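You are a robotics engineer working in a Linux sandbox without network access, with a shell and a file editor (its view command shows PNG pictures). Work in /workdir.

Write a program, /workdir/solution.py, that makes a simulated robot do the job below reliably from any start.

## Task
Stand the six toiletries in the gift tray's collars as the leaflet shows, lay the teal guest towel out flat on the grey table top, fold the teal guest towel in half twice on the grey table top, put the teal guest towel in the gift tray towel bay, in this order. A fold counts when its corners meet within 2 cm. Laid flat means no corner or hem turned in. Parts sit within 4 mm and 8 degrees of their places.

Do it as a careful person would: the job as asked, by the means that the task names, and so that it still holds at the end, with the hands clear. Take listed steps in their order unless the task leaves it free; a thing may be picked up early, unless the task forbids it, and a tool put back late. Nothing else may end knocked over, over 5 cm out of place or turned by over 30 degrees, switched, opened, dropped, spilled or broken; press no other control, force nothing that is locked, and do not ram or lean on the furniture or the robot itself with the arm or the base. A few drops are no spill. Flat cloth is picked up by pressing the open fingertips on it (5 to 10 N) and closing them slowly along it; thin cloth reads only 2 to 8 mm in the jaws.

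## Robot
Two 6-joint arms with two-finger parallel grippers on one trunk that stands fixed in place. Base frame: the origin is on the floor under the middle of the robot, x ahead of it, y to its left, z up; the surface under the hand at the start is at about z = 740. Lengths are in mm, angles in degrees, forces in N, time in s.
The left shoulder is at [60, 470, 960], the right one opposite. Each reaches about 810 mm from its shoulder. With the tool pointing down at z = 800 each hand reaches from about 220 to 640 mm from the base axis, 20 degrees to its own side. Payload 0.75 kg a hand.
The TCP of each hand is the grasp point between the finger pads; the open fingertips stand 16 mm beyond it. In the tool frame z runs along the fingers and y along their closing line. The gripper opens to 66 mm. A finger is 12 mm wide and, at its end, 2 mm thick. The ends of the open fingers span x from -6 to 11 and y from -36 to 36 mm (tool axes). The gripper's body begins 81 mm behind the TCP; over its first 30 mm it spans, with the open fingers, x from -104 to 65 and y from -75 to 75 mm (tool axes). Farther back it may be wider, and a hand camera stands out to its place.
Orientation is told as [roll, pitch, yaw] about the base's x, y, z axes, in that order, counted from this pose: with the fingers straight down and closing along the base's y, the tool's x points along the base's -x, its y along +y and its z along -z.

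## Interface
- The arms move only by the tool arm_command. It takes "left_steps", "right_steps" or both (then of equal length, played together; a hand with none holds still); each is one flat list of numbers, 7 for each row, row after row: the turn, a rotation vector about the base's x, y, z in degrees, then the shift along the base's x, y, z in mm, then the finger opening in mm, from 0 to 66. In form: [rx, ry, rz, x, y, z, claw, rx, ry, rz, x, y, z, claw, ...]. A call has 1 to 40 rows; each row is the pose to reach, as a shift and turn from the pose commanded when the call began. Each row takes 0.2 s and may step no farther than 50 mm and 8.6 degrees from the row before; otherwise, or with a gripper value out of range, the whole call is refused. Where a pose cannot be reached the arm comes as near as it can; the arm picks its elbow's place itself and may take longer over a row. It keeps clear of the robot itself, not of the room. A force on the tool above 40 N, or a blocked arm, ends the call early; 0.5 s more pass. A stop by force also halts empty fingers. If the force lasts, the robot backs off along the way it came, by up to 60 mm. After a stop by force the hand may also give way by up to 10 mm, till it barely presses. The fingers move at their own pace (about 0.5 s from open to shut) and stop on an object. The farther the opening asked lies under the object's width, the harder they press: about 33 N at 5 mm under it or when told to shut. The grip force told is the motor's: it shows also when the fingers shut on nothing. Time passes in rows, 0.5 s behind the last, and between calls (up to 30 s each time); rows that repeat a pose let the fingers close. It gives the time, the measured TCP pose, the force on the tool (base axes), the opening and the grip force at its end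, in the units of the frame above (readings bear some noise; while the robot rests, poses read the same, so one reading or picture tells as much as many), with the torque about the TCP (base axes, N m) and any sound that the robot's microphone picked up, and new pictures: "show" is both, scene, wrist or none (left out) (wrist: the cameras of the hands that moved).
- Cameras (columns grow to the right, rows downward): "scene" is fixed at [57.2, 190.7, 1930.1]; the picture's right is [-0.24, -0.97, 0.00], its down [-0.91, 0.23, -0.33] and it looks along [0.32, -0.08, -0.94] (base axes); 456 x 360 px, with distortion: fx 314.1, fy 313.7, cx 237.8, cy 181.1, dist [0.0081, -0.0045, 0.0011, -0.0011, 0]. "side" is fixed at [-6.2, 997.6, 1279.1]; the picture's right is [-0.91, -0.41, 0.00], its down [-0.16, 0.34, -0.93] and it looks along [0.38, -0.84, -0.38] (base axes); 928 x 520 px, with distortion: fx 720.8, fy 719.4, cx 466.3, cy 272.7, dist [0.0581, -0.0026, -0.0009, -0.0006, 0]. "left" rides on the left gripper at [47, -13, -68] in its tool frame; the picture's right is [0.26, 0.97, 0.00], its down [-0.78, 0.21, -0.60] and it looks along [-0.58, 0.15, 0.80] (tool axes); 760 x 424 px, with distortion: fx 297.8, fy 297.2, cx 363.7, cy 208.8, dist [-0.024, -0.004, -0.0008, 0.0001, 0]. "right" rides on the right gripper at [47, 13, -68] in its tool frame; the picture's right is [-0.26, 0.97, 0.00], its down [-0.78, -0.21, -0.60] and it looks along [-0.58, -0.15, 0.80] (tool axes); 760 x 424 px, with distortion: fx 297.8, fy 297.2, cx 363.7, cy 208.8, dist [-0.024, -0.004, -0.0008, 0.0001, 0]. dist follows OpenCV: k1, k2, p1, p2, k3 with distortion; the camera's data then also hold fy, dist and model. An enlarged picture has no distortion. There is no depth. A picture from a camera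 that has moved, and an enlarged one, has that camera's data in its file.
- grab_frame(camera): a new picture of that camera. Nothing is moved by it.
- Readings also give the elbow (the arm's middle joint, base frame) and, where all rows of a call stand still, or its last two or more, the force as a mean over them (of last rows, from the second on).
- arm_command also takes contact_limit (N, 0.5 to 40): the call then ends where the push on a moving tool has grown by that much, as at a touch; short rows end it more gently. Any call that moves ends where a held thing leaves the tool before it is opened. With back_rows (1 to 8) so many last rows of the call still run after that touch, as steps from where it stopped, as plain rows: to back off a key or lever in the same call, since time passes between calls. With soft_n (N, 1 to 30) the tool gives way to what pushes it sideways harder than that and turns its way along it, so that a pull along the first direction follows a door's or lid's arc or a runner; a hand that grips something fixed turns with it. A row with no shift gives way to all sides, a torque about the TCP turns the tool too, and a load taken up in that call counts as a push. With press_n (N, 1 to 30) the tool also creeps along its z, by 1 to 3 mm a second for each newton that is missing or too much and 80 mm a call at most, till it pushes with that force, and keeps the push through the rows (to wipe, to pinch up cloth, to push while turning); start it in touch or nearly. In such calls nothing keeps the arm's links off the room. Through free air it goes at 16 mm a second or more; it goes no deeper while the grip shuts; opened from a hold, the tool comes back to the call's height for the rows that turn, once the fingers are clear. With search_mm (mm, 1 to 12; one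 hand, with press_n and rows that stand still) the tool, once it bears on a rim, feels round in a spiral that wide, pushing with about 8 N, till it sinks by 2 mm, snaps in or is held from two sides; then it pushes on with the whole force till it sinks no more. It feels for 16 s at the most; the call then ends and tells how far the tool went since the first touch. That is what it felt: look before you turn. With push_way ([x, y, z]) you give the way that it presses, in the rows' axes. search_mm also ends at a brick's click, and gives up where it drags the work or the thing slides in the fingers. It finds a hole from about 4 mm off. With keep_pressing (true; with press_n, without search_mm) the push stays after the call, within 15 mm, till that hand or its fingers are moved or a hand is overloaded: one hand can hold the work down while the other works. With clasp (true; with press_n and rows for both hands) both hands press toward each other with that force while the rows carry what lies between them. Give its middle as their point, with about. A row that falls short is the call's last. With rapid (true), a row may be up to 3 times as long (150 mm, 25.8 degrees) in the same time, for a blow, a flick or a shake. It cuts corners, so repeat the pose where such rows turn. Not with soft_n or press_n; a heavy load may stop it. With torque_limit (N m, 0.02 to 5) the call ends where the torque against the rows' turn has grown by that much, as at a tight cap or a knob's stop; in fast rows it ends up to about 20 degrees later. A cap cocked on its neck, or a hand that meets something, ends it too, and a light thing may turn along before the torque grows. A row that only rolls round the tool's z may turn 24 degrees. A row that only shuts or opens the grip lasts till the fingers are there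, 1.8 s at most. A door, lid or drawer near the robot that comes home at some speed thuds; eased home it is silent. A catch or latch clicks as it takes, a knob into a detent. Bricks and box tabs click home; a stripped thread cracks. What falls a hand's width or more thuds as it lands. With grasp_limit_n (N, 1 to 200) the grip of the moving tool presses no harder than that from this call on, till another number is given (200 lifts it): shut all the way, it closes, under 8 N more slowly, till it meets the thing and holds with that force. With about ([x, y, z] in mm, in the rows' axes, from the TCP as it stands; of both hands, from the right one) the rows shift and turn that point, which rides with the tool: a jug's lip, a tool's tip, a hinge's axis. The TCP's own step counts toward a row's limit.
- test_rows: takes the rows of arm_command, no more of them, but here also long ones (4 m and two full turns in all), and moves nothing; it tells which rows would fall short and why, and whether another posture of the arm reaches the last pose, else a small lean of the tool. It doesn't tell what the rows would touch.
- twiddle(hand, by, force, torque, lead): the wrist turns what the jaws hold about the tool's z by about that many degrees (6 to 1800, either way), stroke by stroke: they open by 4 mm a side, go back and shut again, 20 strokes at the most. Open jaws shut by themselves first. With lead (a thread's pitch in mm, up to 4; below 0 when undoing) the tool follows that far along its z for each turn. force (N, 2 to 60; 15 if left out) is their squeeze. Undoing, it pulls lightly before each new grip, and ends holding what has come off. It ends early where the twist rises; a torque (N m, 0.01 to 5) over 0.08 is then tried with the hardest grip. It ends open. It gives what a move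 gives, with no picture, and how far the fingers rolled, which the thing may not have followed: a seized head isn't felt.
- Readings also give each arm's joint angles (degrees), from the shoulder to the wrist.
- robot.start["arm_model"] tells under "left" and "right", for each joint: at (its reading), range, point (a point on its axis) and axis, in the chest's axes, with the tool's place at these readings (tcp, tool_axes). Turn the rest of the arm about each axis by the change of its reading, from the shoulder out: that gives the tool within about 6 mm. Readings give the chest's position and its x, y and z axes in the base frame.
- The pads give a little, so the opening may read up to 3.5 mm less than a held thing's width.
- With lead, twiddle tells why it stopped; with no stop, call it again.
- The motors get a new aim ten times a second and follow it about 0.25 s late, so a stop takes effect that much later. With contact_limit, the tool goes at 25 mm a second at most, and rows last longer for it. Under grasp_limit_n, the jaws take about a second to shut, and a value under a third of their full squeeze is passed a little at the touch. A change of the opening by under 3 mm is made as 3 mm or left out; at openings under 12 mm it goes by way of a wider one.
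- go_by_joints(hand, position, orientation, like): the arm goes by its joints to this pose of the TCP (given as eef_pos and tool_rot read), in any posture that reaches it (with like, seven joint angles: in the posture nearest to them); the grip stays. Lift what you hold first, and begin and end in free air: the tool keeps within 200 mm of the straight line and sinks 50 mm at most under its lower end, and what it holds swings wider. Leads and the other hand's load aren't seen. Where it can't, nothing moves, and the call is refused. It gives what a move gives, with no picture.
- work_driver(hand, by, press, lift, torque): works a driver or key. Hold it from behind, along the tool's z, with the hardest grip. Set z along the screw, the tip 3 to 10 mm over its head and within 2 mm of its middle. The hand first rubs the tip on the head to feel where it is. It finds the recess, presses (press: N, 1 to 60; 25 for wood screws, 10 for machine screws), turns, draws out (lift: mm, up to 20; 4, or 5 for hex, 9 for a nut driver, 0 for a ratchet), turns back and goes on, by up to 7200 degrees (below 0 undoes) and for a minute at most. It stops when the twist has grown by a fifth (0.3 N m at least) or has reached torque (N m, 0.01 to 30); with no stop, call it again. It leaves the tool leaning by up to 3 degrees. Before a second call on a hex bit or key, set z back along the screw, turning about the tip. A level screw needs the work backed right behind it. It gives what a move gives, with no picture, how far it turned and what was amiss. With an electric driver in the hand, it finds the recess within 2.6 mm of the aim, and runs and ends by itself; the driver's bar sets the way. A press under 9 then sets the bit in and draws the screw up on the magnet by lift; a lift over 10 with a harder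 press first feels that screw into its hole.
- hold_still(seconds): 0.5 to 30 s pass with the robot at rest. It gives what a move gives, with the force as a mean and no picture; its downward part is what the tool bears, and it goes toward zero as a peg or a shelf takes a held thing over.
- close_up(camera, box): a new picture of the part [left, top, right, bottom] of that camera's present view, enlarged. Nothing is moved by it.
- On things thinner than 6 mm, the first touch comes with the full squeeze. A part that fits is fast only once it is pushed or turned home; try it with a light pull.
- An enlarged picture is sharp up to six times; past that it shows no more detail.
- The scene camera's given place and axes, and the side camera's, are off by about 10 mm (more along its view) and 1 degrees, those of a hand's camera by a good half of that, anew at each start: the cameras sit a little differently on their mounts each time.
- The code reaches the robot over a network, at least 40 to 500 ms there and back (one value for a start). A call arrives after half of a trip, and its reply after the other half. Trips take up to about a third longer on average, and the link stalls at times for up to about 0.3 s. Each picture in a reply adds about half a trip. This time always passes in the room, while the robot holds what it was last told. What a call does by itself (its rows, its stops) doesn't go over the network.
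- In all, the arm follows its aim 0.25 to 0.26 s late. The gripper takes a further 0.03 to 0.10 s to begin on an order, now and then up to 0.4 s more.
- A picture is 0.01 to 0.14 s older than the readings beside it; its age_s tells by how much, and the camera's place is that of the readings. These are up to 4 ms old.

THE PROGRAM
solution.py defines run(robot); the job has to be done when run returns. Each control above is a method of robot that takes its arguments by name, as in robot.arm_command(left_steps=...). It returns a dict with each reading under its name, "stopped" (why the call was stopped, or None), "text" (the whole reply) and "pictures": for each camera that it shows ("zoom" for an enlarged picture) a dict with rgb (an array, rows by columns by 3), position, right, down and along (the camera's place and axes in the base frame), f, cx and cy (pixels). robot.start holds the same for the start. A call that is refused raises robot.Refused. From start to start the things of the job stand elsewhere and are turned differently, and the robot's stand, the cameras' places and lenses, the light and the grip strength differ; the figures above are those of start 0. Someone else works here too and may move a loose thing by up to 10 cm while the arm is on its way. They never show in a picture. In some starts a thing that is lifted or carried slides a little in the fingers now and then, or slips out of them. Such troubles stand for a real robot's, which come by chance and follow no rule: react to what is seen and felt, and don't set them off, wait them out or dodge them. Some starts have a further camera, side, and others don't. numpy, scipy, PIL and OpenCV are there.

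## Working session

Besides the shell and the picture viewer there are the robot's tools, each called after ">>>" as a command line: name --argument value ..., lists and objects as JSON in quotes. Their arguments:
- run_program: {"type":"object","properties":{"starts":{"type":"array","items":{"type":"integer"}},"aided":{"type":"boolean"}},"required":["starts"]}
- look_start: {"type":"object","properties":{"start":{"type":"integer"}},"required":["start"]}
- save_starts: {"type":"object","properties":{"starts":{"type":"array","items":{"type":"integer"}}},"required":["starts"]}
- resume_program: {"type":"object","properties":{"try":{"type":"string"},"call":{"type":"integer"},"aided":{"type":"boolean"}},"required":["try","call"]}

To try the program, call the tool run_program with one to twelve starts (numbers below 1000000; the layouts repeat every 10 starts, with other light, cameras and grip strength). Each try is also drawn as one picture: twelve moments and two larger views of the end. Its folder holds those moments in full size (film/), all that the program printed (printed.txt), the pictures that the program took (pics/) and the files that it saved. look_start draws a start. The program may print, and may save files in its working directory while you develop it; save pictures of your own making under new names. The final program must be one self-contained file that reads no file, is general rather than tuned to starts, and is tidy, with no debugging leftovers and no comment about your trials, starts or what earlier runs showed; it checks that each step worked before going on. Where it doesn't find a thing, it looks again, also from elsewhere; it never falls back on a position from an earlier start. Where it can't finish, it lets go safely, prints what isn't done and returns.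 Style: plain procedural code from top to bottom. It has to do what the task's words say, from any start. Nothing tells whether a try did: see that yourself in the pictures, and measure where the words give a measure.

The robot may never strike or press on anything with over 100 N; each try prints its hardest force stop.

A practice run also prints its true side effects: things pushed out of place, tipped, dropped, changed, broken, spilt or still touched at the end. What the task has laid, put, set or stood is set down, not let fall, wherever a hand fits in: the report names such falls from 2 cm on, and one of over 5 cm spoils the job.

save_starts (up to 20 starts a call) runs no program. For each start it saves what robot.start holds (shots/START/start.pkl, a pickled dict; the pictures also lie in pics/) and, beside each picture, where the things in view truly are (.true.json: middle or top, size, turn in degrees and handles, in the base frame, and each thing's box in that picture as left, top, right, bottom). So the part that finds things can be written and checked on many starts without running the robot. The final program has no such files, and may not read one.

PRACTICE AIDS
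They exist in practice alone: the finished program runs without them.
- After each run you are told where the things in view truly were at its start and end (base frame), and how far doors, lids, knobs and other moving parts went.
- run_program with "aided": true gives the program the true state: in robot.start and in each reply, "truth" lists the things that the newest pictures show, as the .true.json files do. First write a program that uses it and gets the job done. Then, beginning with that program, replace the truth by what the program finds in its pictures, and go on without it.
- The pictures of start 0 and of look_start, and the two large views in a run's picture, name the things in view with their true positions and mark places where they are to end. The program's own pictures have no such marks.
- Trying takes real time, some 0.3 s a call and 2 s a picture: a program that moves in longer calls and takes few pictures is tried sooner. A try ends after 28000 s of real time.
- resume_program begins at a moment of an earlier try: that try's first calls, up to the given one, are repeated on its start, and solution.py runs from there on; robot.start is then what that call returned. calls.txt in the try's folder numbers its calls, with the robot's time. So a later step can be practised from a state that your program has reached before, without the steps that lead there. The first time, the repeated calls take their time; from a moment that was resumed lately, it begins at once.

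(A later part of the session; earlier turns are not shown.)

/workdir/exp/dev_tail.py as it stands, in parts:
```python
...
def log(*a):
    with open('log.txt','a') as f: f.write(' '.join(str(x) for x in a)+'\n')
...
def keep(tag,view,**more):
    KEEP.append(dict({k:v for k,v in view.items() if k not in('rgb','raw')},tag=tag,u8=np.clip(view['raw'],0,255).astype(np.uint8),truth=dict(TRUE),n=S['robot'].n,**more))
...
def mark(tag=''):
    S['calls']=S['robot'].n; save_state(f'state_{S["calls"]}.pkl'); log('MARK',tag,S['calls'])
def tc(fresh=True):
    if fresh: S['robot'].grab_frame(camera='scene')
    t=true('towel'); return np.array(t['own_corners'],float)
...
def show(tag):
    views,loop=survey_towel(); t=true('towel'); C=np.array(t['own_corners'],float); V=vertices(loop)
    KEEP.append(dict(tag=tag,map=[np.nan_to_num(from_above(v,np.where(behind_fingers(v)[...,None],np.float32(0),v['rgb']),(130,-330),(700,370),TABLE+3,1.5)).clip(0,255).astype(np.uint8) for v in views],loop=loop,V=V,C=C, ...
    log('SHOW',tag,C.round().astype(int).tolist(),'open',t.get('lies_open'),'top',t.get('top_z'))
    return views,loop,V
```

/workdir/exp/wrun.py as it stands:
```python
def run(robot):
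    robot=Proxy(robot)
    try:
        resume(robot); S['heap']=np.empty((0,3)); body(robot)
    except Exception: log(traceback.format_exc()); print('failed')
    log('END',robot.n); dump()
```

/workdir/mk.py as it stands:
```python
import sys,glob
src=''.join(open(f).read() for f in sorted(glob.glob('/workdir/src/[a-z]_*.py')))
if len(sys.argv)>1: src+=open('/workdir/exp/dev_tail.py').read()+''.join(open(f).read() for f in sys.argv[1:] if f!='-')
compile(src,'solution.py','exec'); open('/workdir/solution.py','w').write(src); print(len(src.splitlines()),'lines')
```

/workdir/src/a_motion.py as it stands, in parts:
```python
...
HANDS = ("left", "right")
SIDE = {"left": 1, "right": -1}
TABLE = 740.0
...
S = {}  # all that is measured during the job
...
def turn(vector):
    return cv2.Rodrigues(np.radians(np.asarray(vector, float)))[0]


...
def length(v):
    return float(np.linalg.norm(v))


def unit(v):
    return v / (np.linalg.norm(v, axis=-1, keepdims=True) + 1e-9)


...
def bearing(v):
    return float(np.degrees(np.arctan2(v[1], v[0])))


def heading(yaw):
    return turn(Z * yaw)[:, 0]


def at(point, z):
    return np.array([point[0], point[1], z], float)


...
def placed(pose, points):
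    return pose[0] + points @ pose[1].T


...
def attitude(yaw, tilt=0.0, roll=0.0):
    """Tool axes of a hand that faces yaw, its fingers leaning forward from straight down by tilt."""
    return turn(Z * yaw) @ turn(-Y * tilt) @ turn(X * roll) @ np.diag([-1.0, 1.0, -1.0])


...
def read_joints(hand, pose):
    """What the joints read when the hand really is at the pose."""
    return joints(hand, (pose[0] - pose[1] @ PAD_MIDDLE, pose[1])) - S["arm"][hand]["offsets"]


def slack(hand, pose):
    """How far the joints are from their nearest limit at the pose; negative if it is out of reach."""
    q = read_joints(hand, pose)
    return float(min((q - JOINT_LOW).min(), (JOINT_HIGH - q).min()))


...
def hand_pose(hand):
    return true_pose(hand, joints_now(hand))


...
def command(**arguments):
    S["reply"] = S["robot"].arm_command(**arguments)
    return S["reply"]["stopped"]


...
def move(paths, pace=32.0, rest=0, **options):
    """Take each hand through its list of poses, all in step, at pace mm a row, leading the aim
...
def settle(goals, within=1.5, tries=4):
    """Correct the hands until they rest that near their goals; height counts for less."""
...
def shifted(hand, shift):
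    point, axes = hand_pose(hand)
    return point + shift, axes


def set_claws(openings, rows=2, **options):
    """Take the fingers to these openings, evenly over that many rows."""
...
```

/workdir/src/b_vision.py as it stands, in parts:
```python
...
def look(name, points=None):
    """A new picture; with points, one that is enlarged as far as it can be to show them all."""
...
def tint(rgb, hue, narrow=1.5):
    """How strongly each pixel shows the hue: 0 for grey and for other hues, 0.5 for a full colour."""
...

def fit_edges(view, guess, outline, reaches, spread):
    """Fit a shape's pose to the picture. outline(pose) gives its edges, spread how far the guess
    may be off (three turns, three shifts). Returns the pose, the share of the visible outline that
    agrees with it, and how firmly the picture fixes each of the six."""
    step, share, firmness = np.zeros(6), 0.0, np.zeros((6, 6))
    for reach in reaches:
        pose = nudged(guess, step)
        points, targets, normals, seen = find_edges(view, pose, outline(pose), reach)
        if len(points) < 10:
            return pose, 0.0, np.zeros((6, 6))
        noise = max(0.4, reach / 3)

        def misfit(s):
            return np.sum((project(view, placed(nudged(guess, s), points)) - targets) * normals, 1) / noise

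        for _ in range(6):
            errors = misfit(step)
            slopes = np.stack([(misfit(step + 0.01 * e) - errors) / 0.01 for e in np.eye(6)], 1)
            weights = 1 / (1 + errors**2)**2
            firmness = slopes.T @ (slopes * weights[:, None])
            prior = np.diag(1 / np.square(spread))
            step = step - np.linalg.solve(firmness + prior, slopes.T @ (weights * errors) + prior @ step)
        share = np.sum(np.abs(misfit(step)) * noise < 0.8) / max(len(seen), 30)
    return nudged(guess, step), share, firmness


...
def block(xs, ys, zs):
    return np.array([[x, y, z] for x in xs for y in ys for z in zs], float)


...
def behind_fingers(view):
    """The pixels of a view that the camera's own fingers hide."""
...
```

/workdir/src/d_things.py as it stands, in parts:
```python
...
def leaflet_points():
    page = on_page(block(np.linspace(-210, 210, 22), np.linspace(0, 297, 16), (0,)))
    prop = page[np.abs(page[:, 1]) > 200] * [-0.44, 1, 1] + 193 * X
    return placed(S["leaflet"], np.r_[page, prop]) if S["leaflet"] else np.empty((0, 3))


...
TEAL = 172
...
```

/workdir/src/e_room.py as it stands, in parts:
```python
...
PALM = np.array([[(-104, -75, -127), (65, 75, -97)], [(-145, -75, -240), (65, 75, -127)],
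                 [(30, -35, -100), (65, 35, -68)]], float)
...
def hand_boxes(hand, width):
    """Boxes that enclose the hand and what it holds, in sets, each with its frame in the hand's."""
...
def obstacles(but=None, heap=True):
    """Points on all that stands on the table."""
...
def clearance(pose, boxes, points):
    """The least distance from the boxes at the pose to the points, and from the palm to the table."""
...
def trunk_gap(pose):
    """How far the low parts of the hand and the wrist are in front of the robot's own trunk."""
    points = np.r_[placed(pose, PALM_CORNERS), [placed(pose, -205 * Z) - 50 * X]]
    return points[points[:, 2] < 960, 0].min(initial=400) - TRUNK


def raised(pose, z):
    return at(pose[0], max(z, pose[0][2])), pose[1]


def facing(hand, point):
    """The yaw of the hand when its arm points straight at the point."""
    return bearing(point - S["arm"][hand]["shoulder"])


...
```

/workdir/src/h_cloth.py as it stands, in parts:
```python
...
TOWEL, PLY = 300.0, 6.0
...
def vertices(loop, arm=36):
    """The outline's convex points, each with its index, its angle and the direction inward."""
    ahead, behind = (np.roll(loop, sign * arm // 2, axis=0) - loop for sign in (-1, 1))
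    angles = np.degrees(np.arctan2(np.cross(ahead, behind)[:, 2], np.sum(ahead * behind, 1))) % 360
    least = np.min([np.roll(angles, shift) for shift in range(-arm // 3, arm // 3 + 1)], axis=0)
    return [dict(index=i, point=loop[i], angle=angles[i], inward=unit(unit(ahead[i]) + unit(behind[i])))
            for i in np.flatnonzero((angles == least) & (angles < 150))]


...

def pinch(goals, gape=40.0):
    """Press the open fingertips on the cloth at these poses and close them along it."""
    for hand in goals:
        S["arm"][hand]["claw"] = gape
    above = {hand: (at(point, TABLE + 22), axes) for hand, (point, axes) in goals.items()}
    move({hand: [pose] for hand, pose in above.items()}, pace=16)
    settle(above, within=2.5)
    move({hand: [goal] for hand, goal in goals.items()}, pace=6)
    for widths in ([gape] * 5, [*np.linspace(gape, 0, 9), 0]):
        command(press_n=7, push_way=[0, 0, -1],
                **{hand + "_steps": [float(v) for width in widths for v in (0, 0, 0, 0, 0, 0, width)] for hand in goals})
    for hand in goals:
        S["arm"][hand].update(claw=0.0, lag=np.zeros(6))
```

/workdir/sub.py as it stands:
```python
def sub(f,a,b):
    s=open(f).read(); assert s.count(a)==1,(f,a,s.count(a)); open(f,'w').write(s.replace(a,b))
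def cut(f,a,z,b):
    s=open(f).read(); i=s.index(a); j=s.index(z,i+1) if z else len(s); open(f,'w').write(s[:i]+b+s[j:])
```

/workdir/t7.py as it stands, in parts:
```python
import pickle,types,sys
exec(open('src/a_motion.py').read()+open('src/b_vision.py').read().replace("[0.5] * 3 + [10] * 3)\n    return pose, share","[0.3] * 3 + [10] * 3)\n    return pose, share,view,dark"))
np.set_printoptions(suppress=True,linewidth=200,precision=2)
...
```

```bash
cd /workdir && cat > tl.sh <<'E'
#!/bin/bash
grep -v "grab_f\|close_up\|settle<" /workdir/runs/$1/log.txt | grep "${2:-.}" | sed -E "s/ real=[0-9]+//; s/ t=[0-9]+//; s/ +/ /g; s/move<//; s/<body//; s/\. / /g; s/ g=[0-9.]+//g; s/\{'press_n.*\}//" | cut -c1-${3:-170}
E
chmod +x tl.sh; ./tl.sh 016_start8 "stretch\|pinch<\|SNAP\|SHOW\|yaws\|short\|stopped" && python3 sv.py 3 467 016_start8
```

```text
SHOW kite [[348, 140, 757], [305, 26, 743], [371, -257, 750], [397, -50, 743]] open 0.42 top 786.0
#322 pinch<spread l n=9 [420.3 -33.6 756.2] F=[ 5.4 -8.9 0.7] o=39.8 r n=9 [ 369.4 -235.1 760.5] F=[1 2.5 4.1] o=39.8 
#327 pinch<spread l n=10 [420.9 -33.3 750.5] F=[ 2.7 -5.5 4.7] o=39.8 r n=10 [ 370.7 -234.4 759.3] F=[-5.8 -3.6 3.1] o=39.8 ['left hand out of reach, approached as far as
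#328 pinch<spread l n=5 [422 -34.1 748.5] F=[ 0.6 -2.2 10.6] o=39.8 r n=5 [ 372 -234.2 745.1] F=[-5.7 -2.6 4.7] o=39.8  
#329 pinch<spread l n=10 [424 -34.2 747.1] F=[-1.5 1.8 10.5] o=2.4 r n=10 [ 379.4 -230.5 743.1] F=[-1.1 -0.6 9.2] o=4.2  
yaws {'left': np.float64(10.0), 'right': np.float64(80.0)} d 173.57065614610738
 stretch 159 156 10.0 [ 11.1 -18.5 8.9] [-1 1.6 -4.5]
 stretch 171 169 15.8 [ 12.2 -19.9 9.6] [12.4 11.7 7.8]
 stretch 183 183 14.2 [ 12.2 -18.3 9.9] [12 10.1 6.1]
 stretch 195 194 14.5 [ 11.1 -17.8 8.8] [12 11.2 6.9]
 stretch 207 206 14.2 [ 10.9 -17.7 9.1] [11.7 10.8 6.2]
 stretch 219 216 13.6 [ 10.6 -17.6 7.8] [9.8 9.7 4.8]
 stretch 231 223 15.8 [ 10.8 -18.6 7.5] [11.3 13 6.4]
 stretch 243 229 16.2 [ 7.1 -16.2 3.7] [11.8 16.2 6.4]
SNAP hang [[416, 150, 829], [400, -84, 825], [417, -139, 1097], [457, 112, 1000]] open 0.14 top 1116.0
SHOW laid [[451, 229, 744], [503, -63, 745], [248, -132, 769], [318, 123, 751]] open 0.76 top 770.0
```

View /workdir/v/a.png

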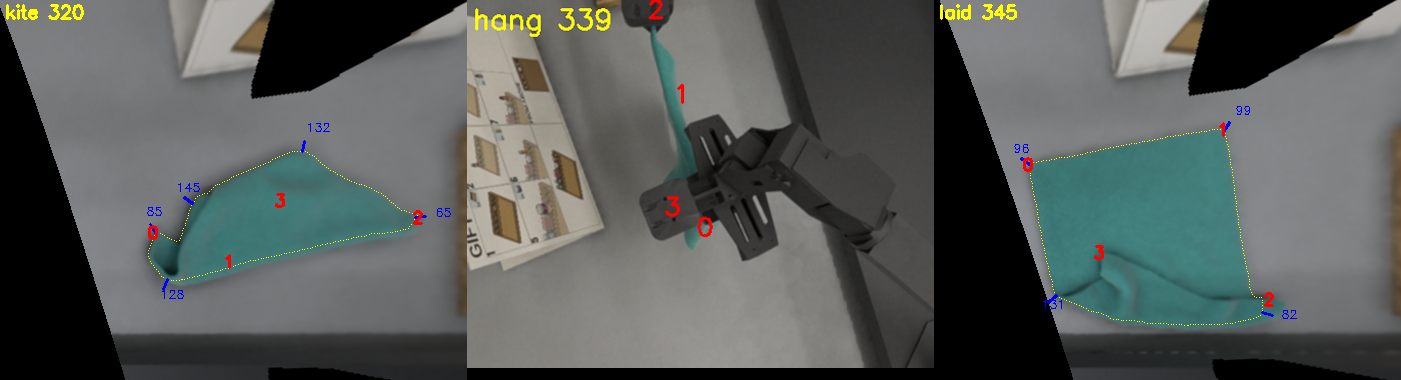

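```bash
cd /workdir && ./tl.sh 016_start8 "^#33[0-9]\|^#34[0-2]" 200; grep -o "left hand out of reach.*" runs/016_start8/log.txt | cut -c1-220
```

```text
#330 path<spread l n=14 [ 429.8 71.6 1075.4] F=[-6.1 9.3 -7.9] o=2.3 r n=14 [ 426.6 -74.3 1085.3] F=[-10.4 -10.4 -8.2] o=4.1 
#331 path<spread l n=5 [ 429.9 79 1103.9] F=[ 11.1 -18.5 8.9] o=2.3 r n=5 [ 430.4 -76.5 1092.6] F=[-1 1.6 -4.5] o=4.1 
#332 path<spread l n=2 [ 429 84.2 1099.3] F=[ 12.2 -19.9 9.6] o=2.3 r n=2 [ 430.6 -84.8 1103.9] F=[12.4 11.7 7.8] o=4.1 
#333 path<spread l n=2 [ 429.8 91.5 1100.9] F=[ 12.2 -18.3 9.9] o=2.3 r n=2 [ 430.4 -91.2 1101.1] F=[12 10.1 6.1] o=4.1 
#334 path<spread l n=2 [ 429.9 97.5 1099.3] F=[ 11.1 -17.8 8.8] o=2.3 r n=2 [ 428.8 -96.8 1099.7] F=[12 11.2 6.9] o=4.1 
#335 path<spread l n=2 [ 428.4 102.7 1100.6] F=[ 10.9 -17.7 9.1] o=2.3 r n=2 [ 429.4 -103.8 1100.5] F=[11.7 10.8 6.2] o=4.1 
#336 path<spread l n=2 [ 428.6 108.3 1100.3] F=[ 10.6 -17.6 7.8] o=2.3 r n=2 [ 428.6 -108 1100.3] F=[9.8 9.7 4.8] o=4.1 
#337 path<spread l n=2 [ 427.2 112.5 1101.3] F=[ 10.8 -18.6 7.5] o=2.3 r n=2 [ 425.2 -110.3 1100.1] F=[11.3 13 6.4] o=4.1 
#338 path<spread l n=2 [ 425.1 113.7 1099.1] F=[ 7.1 -16.2 3.7] o=2.3 r n=2 [ 424.7 -115.1 1100.2] F=[11.8 16.2 6.4] o=4.1 
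#340 path<spread l n=28 [251.2 121.1 766.3] F=[ 2.1 -13.2 3 ] o=2.4 r n=28 [ 251.5 -116.9 764.6] F=[-0.8 4.5 2.1] o=4.0 
#341 set_claws<spread l n=4 [250.4 136.1 759.1] F=[ 1.9 -2.6 1.1] o=40.3 r n=4 [ 255.7 -129.7 759.6] F=[-0.8 0.7 1.6] o=40.0 
#342 path<spread l n=4 [251.3 135.2 818.9] F=[ 0 1.5 -5.3] o=40.3 r n=4 [ 252.6 -133.6 818.2] F=[-0.5 -0.3 -5.2] o=40.0 
left hand out of reach, approached as far as the arm can: row 1 (row 1: joint 2 at its end (1 is at the shoulder); short by 6.0 mm and 1.0 degrees)'] 
left hand out of reach, approached as far as the arm can: row 1 (row 1: joint 2 at its end (1 is at the shoulder); short by 5.0 mm and 0.0 degrees)'] 
left hand out of reach, approached as far as the arm can: row 1 (row 1: joint 2 at its end (1 is at the shoulder); short by 7.0 mm and 1.0 degrees)'] 
left hand out of reach, approached as far as the arm can: row 1 (row 1: joint 2 at its end (1 is at the shoulder); short by 9.0 mm and 1.0 degrees)'] 
left hand out of reach, approached as far as the arm can: row 1 (row 1: joint 2 at its end (1 is at the shoulder); short by 7.0 mm and 1.0 degrees)'] 
```

```bash
cd /workdir && python3 - <<'E'
from sub import *
h='src/h_cloth.py'
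sub('src/b_vision.py','def fit_edges(view, guess, outline, reaches, spread):','def fit_edges(view, guess, outline, reaches, spread, within=0.8):')
sub('src/b_vision.py','* noise < 0.8)','* noise < within)')
sub(h,'''    return [dict(index=i, point=loop[i], angle=angles[i], inward=unit(unit(ahead[i]) + unit(behind[i])))
            for i''','''    return [dict(index=i, point=loop[i], angle=angles[i], inward=unit(unit(ahead[i]) + unit(behind[i])),
                 rim=np.roll(loop, 28 - i, axis=0)[:57] - loop[i])
            for i''')
sub(h,'each with its index, its angle and the direction inward.','each with its index, its angle, the direction inward and the rim beside it.')
cut(h,'''def pinch(goals''',None,'''def sight_vertex(hand, vertex, z=TABLE + PLY / 2):
    """Where the hand's camera has the vertex from close by; None if it is not there."""
    view, rim = look(hand), vertex["rim"]
    teal = np.minimum(tint(view["rgb"], TEAL, 2.0), 0.09) + np.where(behind_fingers(view), np.nan, 0).astype(np.float32)
    along = unit(rim[6:] - rim[:-6])
    pose, share, _ = fit_edges(view, (at(vertex["point"], z), np.eye(3)),
                               lambda _: [(teal, 0.02, rim[3:-3], along, np.cross(along, Z))],
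                               (16, 10, 6, 4), [0.05, 0.05, 3, 12, 12, 0.05], within=3)
    return at(pose[0], TABLE) if share > 0.4 else None


def leaning(hand, point, yaw, points):
    """The pose at the point, facing yaw, that leans no more than reach and room ask for."""
    outward, best = heading(facing(hand, point)), (-np.inf, None)
    for lean in range(0, 57, 8):
        for way in (outward, -X, X) if lean else (X,):
            pose = point, turn(np.cross(way, Z) * lean) @ attitude(yaw)
            margin = min(slack(hand, pose) - 6, trunk_gap(pose), clearance(pose, hand_boxes(None, 10), points) - 15)
            best = max(best, (margin, pose), key=lambda entry: entry[0])
        if best[0] > 0:
            break
    return best[1]


def over(pose, height=70):
    """The pose from which the hand sees the spot that it is to pinch."""
    return pose[0] + height * Z + (0.3 * height) * unit(pose[1][:, 0] * [1, 1, 0]), pose[1]


def pinches(hand, vertex, inset):
    """The poses in which the hand can pinch the cloth that far in from the vertex, as (cost, pose), the best first."""
    point, points, found = at(vertex["point"] + inset * vertex["inward"], TABLE + PLY), obstacles(heap=False), []
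    for about, askew, tilt in block((0, 180), (0, -15, 15, -30, 30, -45, 45), (-15, 0, 15, 30)):
        pose = point, attitude(bearing(vertex["inward"]) + about + askew, tilt)
        spare = min(slack(hand, pose), slack(hand, over(pose)))
        if spare > 3 and min(trunk_gap(pose), trunk_gap(over(pose))) > -3:
            room = min(clearance(here, hand_boxes(None, 66), points) for here in (pose, over(pose)))
            if room > 5:
                found.append((abs(askew) / 15 + abs(tilt) / 20 + abs(read_joints(hand, pose)[5]) / 90
                              + max(0, 10 - spare) / 4 + max(0, 20 - room) / 8, pose))
    return sorted(found, key=lambda entry: entry[0])


def hands_apart(poses):
    """The gap between the two hands at these poses."""
    skin = np.concatenate([block(*np.linspace(*box, 4).T) for box in PALM])
    return clearance(poses["left"], hand_boxes(None, 66), placed(poses["right"], skin))


def two_pinches(pair, inset):
    """The best poses for the left and the right hand on these two vertices, as (cost, poses); None if there are none."""
    options = [(a[0] + b[0], dict(left=a[1], right=b[1]))
               for b in pinches("right", pair["right"], inset)[:12] for a in pinches("left", pair["left"], inset)[:12]]
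    for cost, poses in sorted(options, key=lambda entry: entry[0]):
        if hands_apart(poses) > 25 and hands_apart({hand: over(pose) for hand, pose in poses.items()}) > 15:
            return cost, poses
    return None


def together(*stages, **options):
    """Take the hands through these stages, each of which has a pose for each hand."""
    return move({hand: [stage[hand] for stage in stages] for hand in stages[0]}, **options)


def pinch(goals, spots, gape=40.0):
    """Look again at each hand's vertex, press the open fingertips on the cloth and close them along it.
    Gives the places of the vertices, or None if the cloth was not there or not caught."""
    together({hand: raised(over(pose), 960) for hand, pose in goals.items()},
             {hand: over(pose) for hand, pose in goals.items()}, pace=42)
    seen = {hand: sight_vertex(hand, spots[hand]) for hand in goals}
    if any(point is None for point in seen.values()):
        return None
    goals = {hand: (point + seen[hand] - spots[hand]["point"], axes) for hand, (point, axes) in goals.items()}
    for hand in goals:
        S["arm"][hand]["claw"] = gape
    above = {hand: (point + 16 * Z, axes) for hand, (point, axes) in goals.items()}
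    together(above, pace=16)
    settle(above, within=2.5, tries=2)
    together(goals, pace=6)
    for widths in ([gape] * 5, [*np.linspace(gape, 0, 9), 0]):
        command(press_n=7, push_way=[0, 0, -1],
                **{hand + "_steps": [float(v) for width in widths for v in (0, 0, 0, 0, 0, 0, width)] for hand in goals})
    for hand in goals:
        S["arm"][hand].update(claw=0.0, lag=np.zeros(6))
    return seen


def gap_between_hands():
    return length(hand_pose("left")[0] - hand_pose("right")[0])


def stretch():
    """Draw the hands apart until the cloth between them is taut."""
    def apart(mm):
        command(**{hand + "_steps": [0, 0, 0, 0, SIDE[hand] * mm / 2, 0, 0] for hand in HANDS})

    apart(20)
    start, asked = gap_between_hands(), 0
    while asked - (gap_between_hands() - start) < 12 and gap_between_hands() < 430:
        apart(20)
        asked += 20
    apart(gap_between_hands() - start - asked - 6)
    for hand in HANDS:
        S["arm"][hand]["lag"] = np.zeros(6)


def laying_place():
    """The middle line of the flat towel, the x of its near hem, and how far out a hanging towel may be taken."""
    y, near = max(0.0, S["tray"][0][1] + 325), max(S["tray"][0][0] - 168, 222)
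    page = leaflet_points()
    return y, near, min(page[np.abs(page[:, 1] - y) < 190, 0].min(initial=700) - 15, near + 370)


def spread_out():
    """Lift the cloth that both hands hold, stretch it, and lay it down while drawing it toward the robot."""
    y, near, far = laying_place()
    start, points = {hand: hand_pose(hand) for hand in HANDS}, obstacles(heap=False)
    spin = 90 - bearing(start["left"][0] - start["right"][0])
    yaws = {hand: bearing(np.cross(start[hand][1][:, 1], Z)) + spin for hand in HANDS}

    def stage(x, z, gap):
        return {hand: leaning(hand, np.array([x, y + SIDE[hand] * gap / 2, z]), yaws[hand], points) for hand in HANDS}

    together({hand: shifted(hand, 110 * Z) for hand in HANDS}, stage(near + 170, 1080, gap_between_hands() - 30), pace=30)
    stretch()
    gap = gap_between_hands()
    together(stage(far, 1085, gap), stage(far, 1030, gap), stage((far + near) / 2, 900, gap), stage(near + 40, 775, gap),
             stage(near + 20, TABLE + 10, gap), pace=22)
    set_claws({hand: 45 for hand in HANDS}, rows=4)
    together({hand: shifted(hand, 70 * Z) for hand in HANDS}, pace=15)
''')
E
cat >> exp/dev_tail.py <<'E'
def spy_cloth():
    G=globals(); sv,st=sight_vertex,stretch; lk=look; last={}
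    def look_(*a): last['v']=lk(*a); return last['v']
    def sight_vertex_(hand,vertex,*a):
        p=sv(hand,vertex,*a); C=tc(False); log('   sight',hand,vertex['point'],'->',p,'true',C[np.linalg.norm(C-vertex['point'],axis=1).argmin()])
        if CLOSE: keep('sight',last['v'],sets=[((vertex['point'] if p is None else p)+vertex['rim']+3*Z,(0,255,255))])
        return p
    def stretch_():
        st(); log('   taut',round(gap_between_hands()),tc().round().astype(int).tolist())
    G['look'],G['sight_vertex'],G['stretch']=look_,sight_vertex_,stretch_
CLOSE=False
E
sed -i "s/S\['heap'\]=np.empty((0,3)); body/S['heap']=np.empty((0,3)); spy_cloth(); body/" exp/wrun.py
cat > exp/w2.py <<'E'
CLOSE=True
def body(robot):
    views,loop,V=show('before'); C=tc(False)
    near=lambda c:min(V,key=lambda v:length(v['point']-c))
    pair=dict(left=near(C[0]),right=near(C[1]))
    cost,poses=two_pinches(pair,20); log(cost,[(p[0],bearing(-p[1][:,0]),p[1][2,2]) for p in poses.values()])
    pinch(poses,pair); mark('pinched'); spread_out(); show('laid'); mark('laid')
E
python3 mk.py exp/w2.py exp/wrun.py; tail -1 runs/016_start8/calls.txt
```

```text
1842 lines
345 500.6 s grab_frame
```

>>> resume_program --try "016_start8" --call 345 --aided true

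```text
start 8: the program ran to its end; ended at 501 s after 0 calls; force stops 0; side effects: none; picture: runs/017_start8/film.png
truly, at the start (base frame, mm): small shower gel bottle middle [365.0, 186.0, 783.0], turned 171.0 degrees; small bath foam bottle middle [486.0, 189.0, 783.0], turned 138.0 degrees; rose soap carton middle [456.0, 260.0, 775.0], turned -11.0 degrees; body butter jar middle [483.0, 16.0, 760.0], turned 115.0 degrees; lip balm stick middle [462.0, 317.0, 773.0], turned 52.0 degrees; bath oil vial middle [294.0, 125.0, 772.0], turned 94.0 degrees; teal guest towel middle [362.0, -147.0, 764.0], its own corners [[359.0, -67.0, 743.0], [306.0, -154.0, 743.0], [308.0, -286.0, 743.0], [415.0, -75.0, 753.0]], 23% lying open; grey table top top [528.0, -150.0, 740.0], turned 90.0 degrees; gift tray towel bay top [328.0, -460.0, 746.0], turned 90.0 degrees; gift tray middle [363.0, -460.0, 755.0], turned -90.0 degrees; gift set leaflet middle [708.0, -93.0, 873.0], turned -81.0 degrees
truly, at the end (base frame, mm): small shower gel bottle middle [467.0, -349.0, 789.0], turned -171.0 degrees; small bath foam bottle middle [466.0, -388.0, 789.0], turned 167.0 degrees; rose soap carton middle [467.0, -441.0, 781.0], turned -90.0 degrees; body butter jar middle [467.0, -501.0, 766.0], turned 160.0 degrees; lip balm stick middle [466.0, -544.0, 779.0], turned 2.0 degrees; bath oil vial middle [467.0, -576.0, 778.0], turned 110.0 degrees; teal guest towel middle [325.0, 47.0, 746.0], its own corners [[451.0, 229.0, 744.0], [503.0, -63.0, 745.0], [248.0, -132.0, 769.0], [318.0, 123.0, 751.0]], 76% lying open; grey table top top [528.0, -150.0, 740.0], turned 90.0 degrees; gift tray towel bay top [329.0, -461.0, 746.0], turned 90.0 degrees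; gift tray middle [364.0, -461.0, 755.0], turned -90.0 degrees
failed
```

```bash
cd /workdir; ls; ls runs | tail -20; cat runs/017_start8/log.txt | tail -30; cat runs/017_start8/printed.txt | tail
```

```text
cal0.py
dev.py
exp
kin.py
lg.sh
mk.py
mont.py
pics
runs
shots
solution.py
src
start0
sub.py
sv.py
t1.py
t10.py
t11.py
t12.py
t13.py
t14.py
t15.py
t16.py
t17.py
t18.py
t19.py
t2.py
t20.py
t21.py
t22.py
t23.py
t24.py
t25.py
t26.py
t27.py
t28.py
t29.py
t3.py
t30.py
t31.py
t32.py
t33.py
t34.py
t4.py
t5.py
t6.py
t7.py
t8.py
t9.py
tl.sh
v
vis0.py
011_start5
011_start6
011_start7
011_start8
011_start9
012_start0
012_start1
012_start2
012_start3
012_start6
012_start8
013_start2
013_start4
013_start7
014_start2
014_start4
014_start7
015_start8
016_start8
017_start8
Traceback (most recent call last):
  File "solution.py", line 1840, in run
    resume(robot); S['heap']=np.empty((0,3)); spy_cloth(); body(robot)
    ~~~~~~^^^^^^^
  File "solution.py", line 1805, in resume
    raise RuntimeError('no state')
RuntimeError: no state

END 0
failed
```

```bash
cd /workdir; cat exp/dev_tail.py; cat exp/wrun.py; cat exp/w2.py; cat src/h_cloth.py
```

```text
# ======== development only
import pickle, time, traceback, sys
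np.set_printoptions(suppress=True, linewidth=200, precision=1)
TRUE = {}
NAMES={'bath foam':'small bath foam bottle','soap':'rose soap carton','shower gel':'small shower gel bottle','bath oil':'bath oil vial','lip balm':'lip balm stick','body butter':'body butter jar','towel':'teal guest towel','tray':'gift tray','leaflet':'gift set leaflet'}
def log(*a):
    with open('log.txt','a') as f: f.write(' '.join(str(x) for x in a)+'\n')
def true(name): return TRUE.get(NAMES.get(name,name))
class Proxy:
    def __init__(s,robot):
        s.r=robot; s.start=robot.start; s.Refused=robot.Refused; s.n=0; s.t0=time.time(); s.note(robot.start)
    def note(s,r):
        for t in r.get('truth') or []: TRUE[t['name']]=t
    def __getattr__(s,k):
        def call(**a):
            r=getattr(s.r,k)(**a); s.n+=1; s.note(r)
            f=sys._getframe(1); chain_=[]
            while f and len(chain_)<5 and f.f_code.co_name!='run': chain_.append(f.f_code.co_name); f=f.f_back
            who='<'.join(c for c in chain_ if c not in('command','go','<dictcomp>','<listcomp>'))
            if k=='arm_command':
                S['reply']=r
                log(f"#{s.n} t={r['time']:.0f} real={time.time()-s.t0:.0f} {who}",*[f"{h[0]} n={len(a[h+'_steps'])//7} {hand_pose(h)[0]} F={force(h)} o={opening(h)} g={r[h+'_grip_force']}" for h in HANDS if h+'_steps' in a],{x:y for x,y in a.items() if 'steps' not in x} or '',r['stopped'] or '',[l[:200] for l in r['text'].splitlines() if 'short' in l] or '',[l for l in r['text'].splitlines() if 'sound' in l.lower() or 'heard' in l.lower()] or '')
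            else: log(f"#{s.n} {k} {a.get('camera','')} {who}")
            return r
        return call
KEEP=[]
def keep(tag,view,**more):
    KEEP.append(dict({k:v for k,v in view.items() if k not in('rgb','raw')},tag=tag,u8=np.clip(view['raw'],0,255).astype(np.uint8),truth=dict(TRUE),n=S['robot'].n,**more))
def dump():
    pickle.dump((KEEP,{k:v for k,v in S.items() if k not in('robot','reply')}),open('keep.pkl','wb'))
def save_state(name):
    pickle.dump(dict({k:v for k,v in S.items() if k not in('robot','reply')},reply={k:v for k,v in S['reply'].items() if k!='pictures'}),open(name,'wb'))
def tpose(name):
    t=true(name); return np.r_[t['centre'],t['yaw'],t['tilt']] if t else None
def spy():
    G=globals(); fi,ft=fit_item,fit_tray
    def fit_item_(view,name,guess,doubt,spread,hidden=False):
        p,share=fi(view,name,guess,doubt,spread,hidden); who=sys._getframe(1).f_code.co_name
        if who not in('recognise','<listcomp>'):
            t=tpose(name)
            log(f'   fit {name} {who} share={share:.2f} step={step_between(guess,p)} mid={middle_of(name,p)} tilt={np.degrees(np.arccos(min(1,p[1][2,2]))):.1f} true={t}')
            keep(who,view,item=name,guess=guess,fit=p,share=share,held=dict(S['held']),tray=S['tray'],items=dict(S['item']),args=(doubt,spread))
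        return p,share
    def fit_tray_(view,guess,doubt,hidden=False):
        r=ft(view,guess,doubt,hidden); who=sys._getframe(1).f_code.co_name
        if who=='follow_tray': log(f'   tray share={r[1]:.2f} step={step_between(guess,r[0])} at={r[0][0]} {turn_of(r[0][1])} true={tpose("tray")}')
        return r
    tf=track_face
    def track_face_(view,name,guess,face,hand_at):
        p,m=tf(view,name,guess,face,hand_at); t=tpose(name); tt=true('tray')
        rel=placed(inverse(S['tray']),middle_of(name,p))-placed(inverse((at(tt['centre'],TABLE),turn(Z*(tt['yaw']+90)))),t[:3])
        log(f'   track {name} match={m:.2f} step={step_between(guess,p)} err_rel_tray={rel} true={t}')
        keep('track',view,item=name,guess=guess,fit=p,share=m,held=dict(S['held']),tray=S['tray'],items=dict(S['item']),face=face)
        return p,m
    G['fit_item'],G['fit_tray'],G['track_face']=fit_item_,fit_tray_,track_face_
def begin(robot):
    set_up_arms(robot); set_up_cameras(robot)
    S.update(leaflet=None,item={},heap=np.empty((0,3)),packed=[],collar={n:n for n in ITEMS}); S['ruled out']=[]; S['failed poses']=[]; S['misses']=[]
    learn_balance(view_of('scene',robot.start['pictures']['scene']))
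    learn_the_rig()
    log('tray',S['tray'][0],tpose('tray'))
    for h in HANDS: log(h,S['arm'][h]['offsets'],S['camera'][h]['error'])
    take_stock()
    log('leaflet',S['leaflet'] and (placed(S['leaflet'],96.5*X),bearing(S['leaflet'][1][:,0])-90),tpose('leaflet'))
    for n,p in S['item'].items(): log(n,middle_of(n,p),round(bearing(p[1][:,0])),standing(p),tpose(n))
import glob
def resume(robot):
    r=robot.start
    for f in sorted(glob.glob('/workdir/runs/*/state*.pkl'),reverse=True):
        try: s=pickle.load(open(f,'rb'))
        except Exception: continue
        p=s.get('reply',{})
        if abs(p.get('time',-9)-r['time'])<.3 and all(length(np.array(p[h+'_eef_pos'])-r[h+'_eef_pos'])<3 for h in HANDS):
            S.update(s); S.update(robot=robot,reply=r); robot.n=s.get('calls',0) or int(open(f.rsplit('/',1)[0]+'/calls.txt').read().splitlines()[-1].split()[0]); log('resumed',f); return
    raise RuntimeError('no state')
def mark(tag=''):
    S['calls']=S['robot'].n; save_state(f'state_{S["calls"]}.pkl'); log('MARK',tag,S['calls'])
def tc(fresh=True):
    if fresh: S['robot'].grab_frame(camera='scene')
    t=true('towel'); return np.array(t['own_corners'],float)
def snap(tag,cam='scene'):
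    v=look(cam,block((170,640),(-260,330),(TABLE,)) if cam=='scene' else None); keep(tag,v); t=true('towel')
    log('SNAP',tag,np.array(t['own_corners']).round().astype(int).tolist(),'open',t.get('lies_open'),'top',t.get('top_z')); return v
def show(tag):
    views,loop=survey_towel(); t=true('towel'); C=np.array(t['own_corners'],float); V=vertices(loop)
    KEEP.append(dict(tag=tag,map=[np.nan_to_num(from_above(v,np.where(behind_fingers(v)[...,None],np.float32(0),v['rgb']),(130,-330),(700,370),TABLE+3,1.5)).clip(0,255).astype(np.uint8) for v in views],loop=loop,V=V,C=C,n=S['robot'].n))
    log('SHOW',tag,C.round().astype(int).tolist(),'open',t.get('lies_open'),'top',t.get('top_z'))
    return views,loop,V
def spy_cloth():
    G=globals(); sv,st=sight_vertex,stretch; lk=look; last={}
    def look_(*a): last['v']=lk(*a); return last['v']
    def sight_vertex_(hand,vertex,*a):
        p=sv(hand,vertex,*a); C=tc(False); log('   sight',hand,vertex['point'],'->',p,'true',C[np.linalg.norm(C-vertex['point'],axis=1).argmin()])
        if CLOSE: keep('sight',last['v'],sets=[((vertex['point'] if p is None else p)+vertex['rim']+3*Z,(0,255,255))])
        return p
    def stretch_():
        st(); log('   taut',round(gap_between_hands()),tc().round().astype(int).tolist())
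    G['look'],G['sight_vertex'],G['stretch']=look_,sight_vertex_,stretch_
CLOSE=False
def run(robot):
    robot=Proxy(robot)
    try:
        resume(robot); S['heap']=np.empty((0,3)); spy_cloth(); body(robot)
    except Exception: log(traceback.format_exc()); print('failed')
    log('END',robot.n); dump()
CLOSE=True
def body(robot):
    views,loop,V=show('before'); C=tc(False)
    near=lambda c:min(V,key=lambda v:length(v['point']-c))
    pair=dict(left=near(C[0]),right=near(C[1]))
    cost,poses=two_pinches(pair,20); log(cost,[(p[0],bearing(-p[1][:,0]),p[1][2,2]) for p in poses.values()])
    pinch(poses,pair); mark('pinched'); spread_out(); show('laid'); mark('laid')


# ---------------------------------------------------------------- the towel's outline

TOWEL, PLY = 300.0, 6.0


def outline_of(cloth, low, cell):
    """Points 2 mm apart around a map's patch, anticlockwise."""
    contour = max(cv2.findContours(cloth.astype(np.uint8), cv2.RETR_EXTERNAL, cv2.CHAIN_APPROX_NONE)[0], key=len)
    loop = low + cell * contour[:, 0, ::-1]
    loop = (np.roll(loop, 1, axis=0) + loop + np.roll(loop, -1, axis=0)) / 3
    loop = np.r_[loop, loop[:1]]
    way = np.r_[0, np.cumsum(np.linalg.norm(np.diff(loop, axis=0), axis=1))]
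    marks = np.arange(0, way[-1], 2.0)
    return np.c_[np.interp(marks, way, loop[:, 0]), np.interp(marks, way, loop[:, 1]), np.full(len(marks), TABLE)]


def vertices(loop, arm=36):
    """The outline's convex points, each with its index, its angle, the direction inward and the rim beside it."""
    ahead, behind = (np.roll(loop, sign * arm // 2, axis=0) - loop for sign in (-1, 1))
    angles = np.degrees(np.arctan2(np.cross(ahead, behind)[:, 2], np.sum(ahead * behind, 1))) % 360
    least = np.min([np.roll(angles, shift) for shift in range(-arm // 3, arm // 3 + 1)], axis=0)
    return [dict(index=i, point=loop[i], angle=angles[i], inward=unit(unit(ahead[i]) + unit(behind[i])),
                 rim=np.roll(loop, 28 - i, axis=0)[:57] - loop[i])
            for i in np.flatnonzero((angles == least) & (angles < 150))]


def stand_off(middle):
    """Open both hands and take them high up on either side of the point, looking at it."""
    paths = {}
    for hand in HANDS:
        S["arm"][hand]["claw"] = 66.0
        y = np.clip(middle[1], -120, 160) + SIDE[hand] * 290
        goal = np.array([np.clip(middle[0] - 60, 290, 400), y, 1150]), attitude(-SIDE[hand] * 88, 10)
        paths[hand] = [raised(hand_pose(hand), 900), goal]
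    move(paths, pace=42)


def survey_towel():
    """Both hands' views of the towel, and its outline."""
    for _ in range(3):
        stand_off(S["towel"])
        views = [look(hand) for hand in HANDS]
        cloth = towel_map(views, TABLE + PLY / 2, 2.0)
        if cloth.sum() < 1000:
            cloth = towel_map([look("scene")], TABLE + PLY, 2.0)
            if cloth.sum() < 1000:
                break
            views = []
        last, S["towel"] = S["towel"], at(MAP_LOW + 2.0 * np.argwhere(cloth).mean(0), TABLE)
        if views and length(S["towel"] - last) < 110:
            return views, outline_of(cloth, MAP_LOW, 2.0)
    raise GiveUp("the towel is nowhere to be seen")


# ---------------------------------------------------------------- holding cloth

def sight_vertex(hand, vertex, z=TABLE + PLY / 2):
    """Where the hand's camera has the vertex from close by; None if it is not there."""
    view, rim = look(hand), vertex["rim"]
    teal = np.minimum(tint(view["rgb"], TEAL, 2.0), 0.09) + np.where(behind_fingers(view), np.nan, 0).astype(np.float32)
    along = unit(rim[6:] - rim[:-6])
    pose, share, _ = fit_edges(view, (at(vertex["point"], z), np.eye(3)),
                               lambda _: [(teal, 0.02, rim[3:-3], along, np.cross(along, Z))],
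                               (16, 10, 6, 4), [0.05, 0.05, 3, 12, 12, 0.05], within=3)
    return at(pose[0], TABLE) if share > 0.4 else None


def leaning(hand, point, yaw, points):
    """The pose at the point, facing yaw, that leans no more than reach and room ask for."""
    outward, best = heading(facing(hand, point)), (-np.inf, None)
    for lean in range(0, 57, 8):
        for way in (outward, -X, X) if lean else (X,):
            pose = point, turn(np.cross(way, Z) * lean) @ attitude(yaw)
            margin = min(slack(hand, pose) - 6, trunk_gap(pose), clearance(pose, hand_boxes(None, 10), points) - 15)
            best = max(best, (margin, pose), key=lambda entry: entry[0])
        if best[0] > 0:
            break
    return best[1]


def over(pose, height=70):
    """The pose from which the hand sees the spot that it is to pinch."""
    return pose[0] + height * Z + (0.3 * height) * unit(pose[1][:, 0] * [1, 1, 0]), pose[1]


def pinches(hand, vertex, inset):
    """The poses in which the hand can pinch the cloth that far in from the vertex, as (cost, pose), the best first."""
    point, points, found = at(vertex["point"] + inset * vertex["inward"], TABLE + PLY), obstacles(heap=False), []
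    for about, askew, tilt in block((0, 180), (0, -15, 15, -30, 30, -45, 45), (-15, 0, 15, 30)):
        pose = point, attitude(bearing(vertex["inward"]) + about + askew, tilt)
        spare = min(slack(hand, pose), slack(hand, over(pose)))
        if spare > 3 and min(trunk_gap(pose), trunk_gap(over(pose))) > -3:
            room = min(clearance(here, hand_boxes(None, 66), points) for here in (pose, over(pose)))
            if room > 5:
                found.append((abs(askew) / 15 + abs(tilt) / 20 + abs(read_joints(hand, pose)[5]) / 90
                              + max(0, 10 - spare) / 4 + max(0, 20 - room) / 8, pose))
    return sorted(found, key=lambda entry: entry[0])


def hands_apart(poses):
    """The gap between the two hands at these poses."""
    skin = np.concatenate([block(*np.linspace(*box, 4).T) for box in PALM])
    return clearance(poses["left"], hand_boxes(None, 66), placed(poses["right"], skin))


def two_pinches(pair, inset):
    """The best poses for the left and the right hand on these two vertices, as (cost, poses); None if there are none."""
    options = [(a[0] + b[0], dict(left=a[1], right=b[1]))
               for b in pinches("right", pair["right"], inset)[:12] for a in pinches("left", pair["left"], inset)[:12]]
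    for cost, poses in sorted(options, key=lambda entry: entry[0]):
        if hands_apart(poses) > 25 and hands_apart({hand: over(pose) for hand, pose in poses.items()}) > 15:
            return cost, poses
    return None


def together(*stages, **options):
    """Take the hands through these stages, each of which has a pose for each hand."""
    return move({hand: [stage[hand] for stage in stages] for hand in stages[0]}, **options)


def pinch(goals, spots, gape=40.0):
    """Look again at each hand's vertex, press the open fingertips on the cloth and close them along it.
    Gives the places of the vertices, or None if the cloth was not there or not caught."""
    together({hand: raised(over(pose), 960) for hand, pose in goals.items()},
             {hand: over(pose) for hand, pose in goals.items()}, pace=42)
    seen = {hand: sight_vertex(hand, spots[hand]) for hand in goals}
    if any(point is None for point in seen.values()):
        return None
    goals = {hand: (point + seen[hand] - spots[hand]["point"], axes) for hand, (point, axes) in goals.items()}
    for hand in goals:
        S["arm"][hand]["claw"] = gape
    above = {hand: (point + 16 * Z, axes) for hand, (point, axes) in goals.items()}
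    together(above, pace=16)
    settle(above, within=2.5, tries=2)
    together(goals, pace=6)
    for widths in ([gape] * 5, [*np.linspace(gape, 0, 9), 0]):
        command(press_n=7, push_way=[0, 0, -1],
                **{hand + "_steps": [float(v) for width in widths for v in (0, 0, 0, 0, 0, 0, width)] for hand in goals})
    for hand in goals:
        S["arm"][hand].update(claw=0.0, lag=np.zeros(6))
    return seen


def gap_between_hands():
    return length(hand_pose("left")[0] - hand_pose("right")[0])


def stretch():
    """Draw the hands apart until the cloth between them is taut."""
    def apart(mm):
        command(**{hand + "_steps": [0, 0, 0, 0, SIDE[hand] * mm / 2, 0, 0] for hand in HANDS})

    apart(20)
    start, asked = gap_between_hands(), 0
    while asked - (gap_between_hands() - start) < 12 and gap_between_hands() < 430:
        apart(20)
        asked += 20
    apart(gap_between_hands() - start - asked - 6)
    for hand in HANDS:
        S["arm"][hand]["lag"] = np.zeros(6)


def laying_place():
    """The middle line of the flat towel, the x of its near hem, and how far out a hanging towel may be taken."""
    y, near = max(0.0, S["tray"][0][1] + 325), max(S["tray"][0][0] - 168, 222)
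    page = leaflet_points()
    return y, near, min(page[np.abs(page[:, 1] - y) < 190, 0].min(initial=700) - 15, near + 370)


def spread_out():
    """Lift the cloth that both hands hold, stretch it, and lay it down while drawing it toward the robot."""
    y, near, far = laying_place()
    start, points = {hand: hand_pose(hand) for hand in HANDS}, obstacles(heap=False)
    spin = 90 - bearing(start["left"][0] - start["right"][0])
    yaws = {hand: bearing(np.cross(start[hand][1][:, 1], Z)) + spin for hand in HANDS}

    def stage(x, z, gap):
        return {hand: leaning(hand, np.array([x, y + SIDE[hand] * gap / 2, z]), yaws[hand], points) for hand in HANDS}

    together({hand: shifted(hand, 110 * Z) for hand in HANDS}, stage(near + 170, 1080, gap_between_hands() - 30), pace=30)
    stretch()
    gap = gap_between_hands()
    together(stage(far, 1085, gap), stage(far, 1030, gap), stage((far + near) / 2, 900, gap), stage(near + 40, 775, gap),
             stage(near + 20, TABLE + 10, gap), pace=22)
    set_claws({hand: 45 for hand in HANDS}, rows=4)
    together({hand: shifted(hand, 70 * Z) for hand in HANDS}, pace=15)
```

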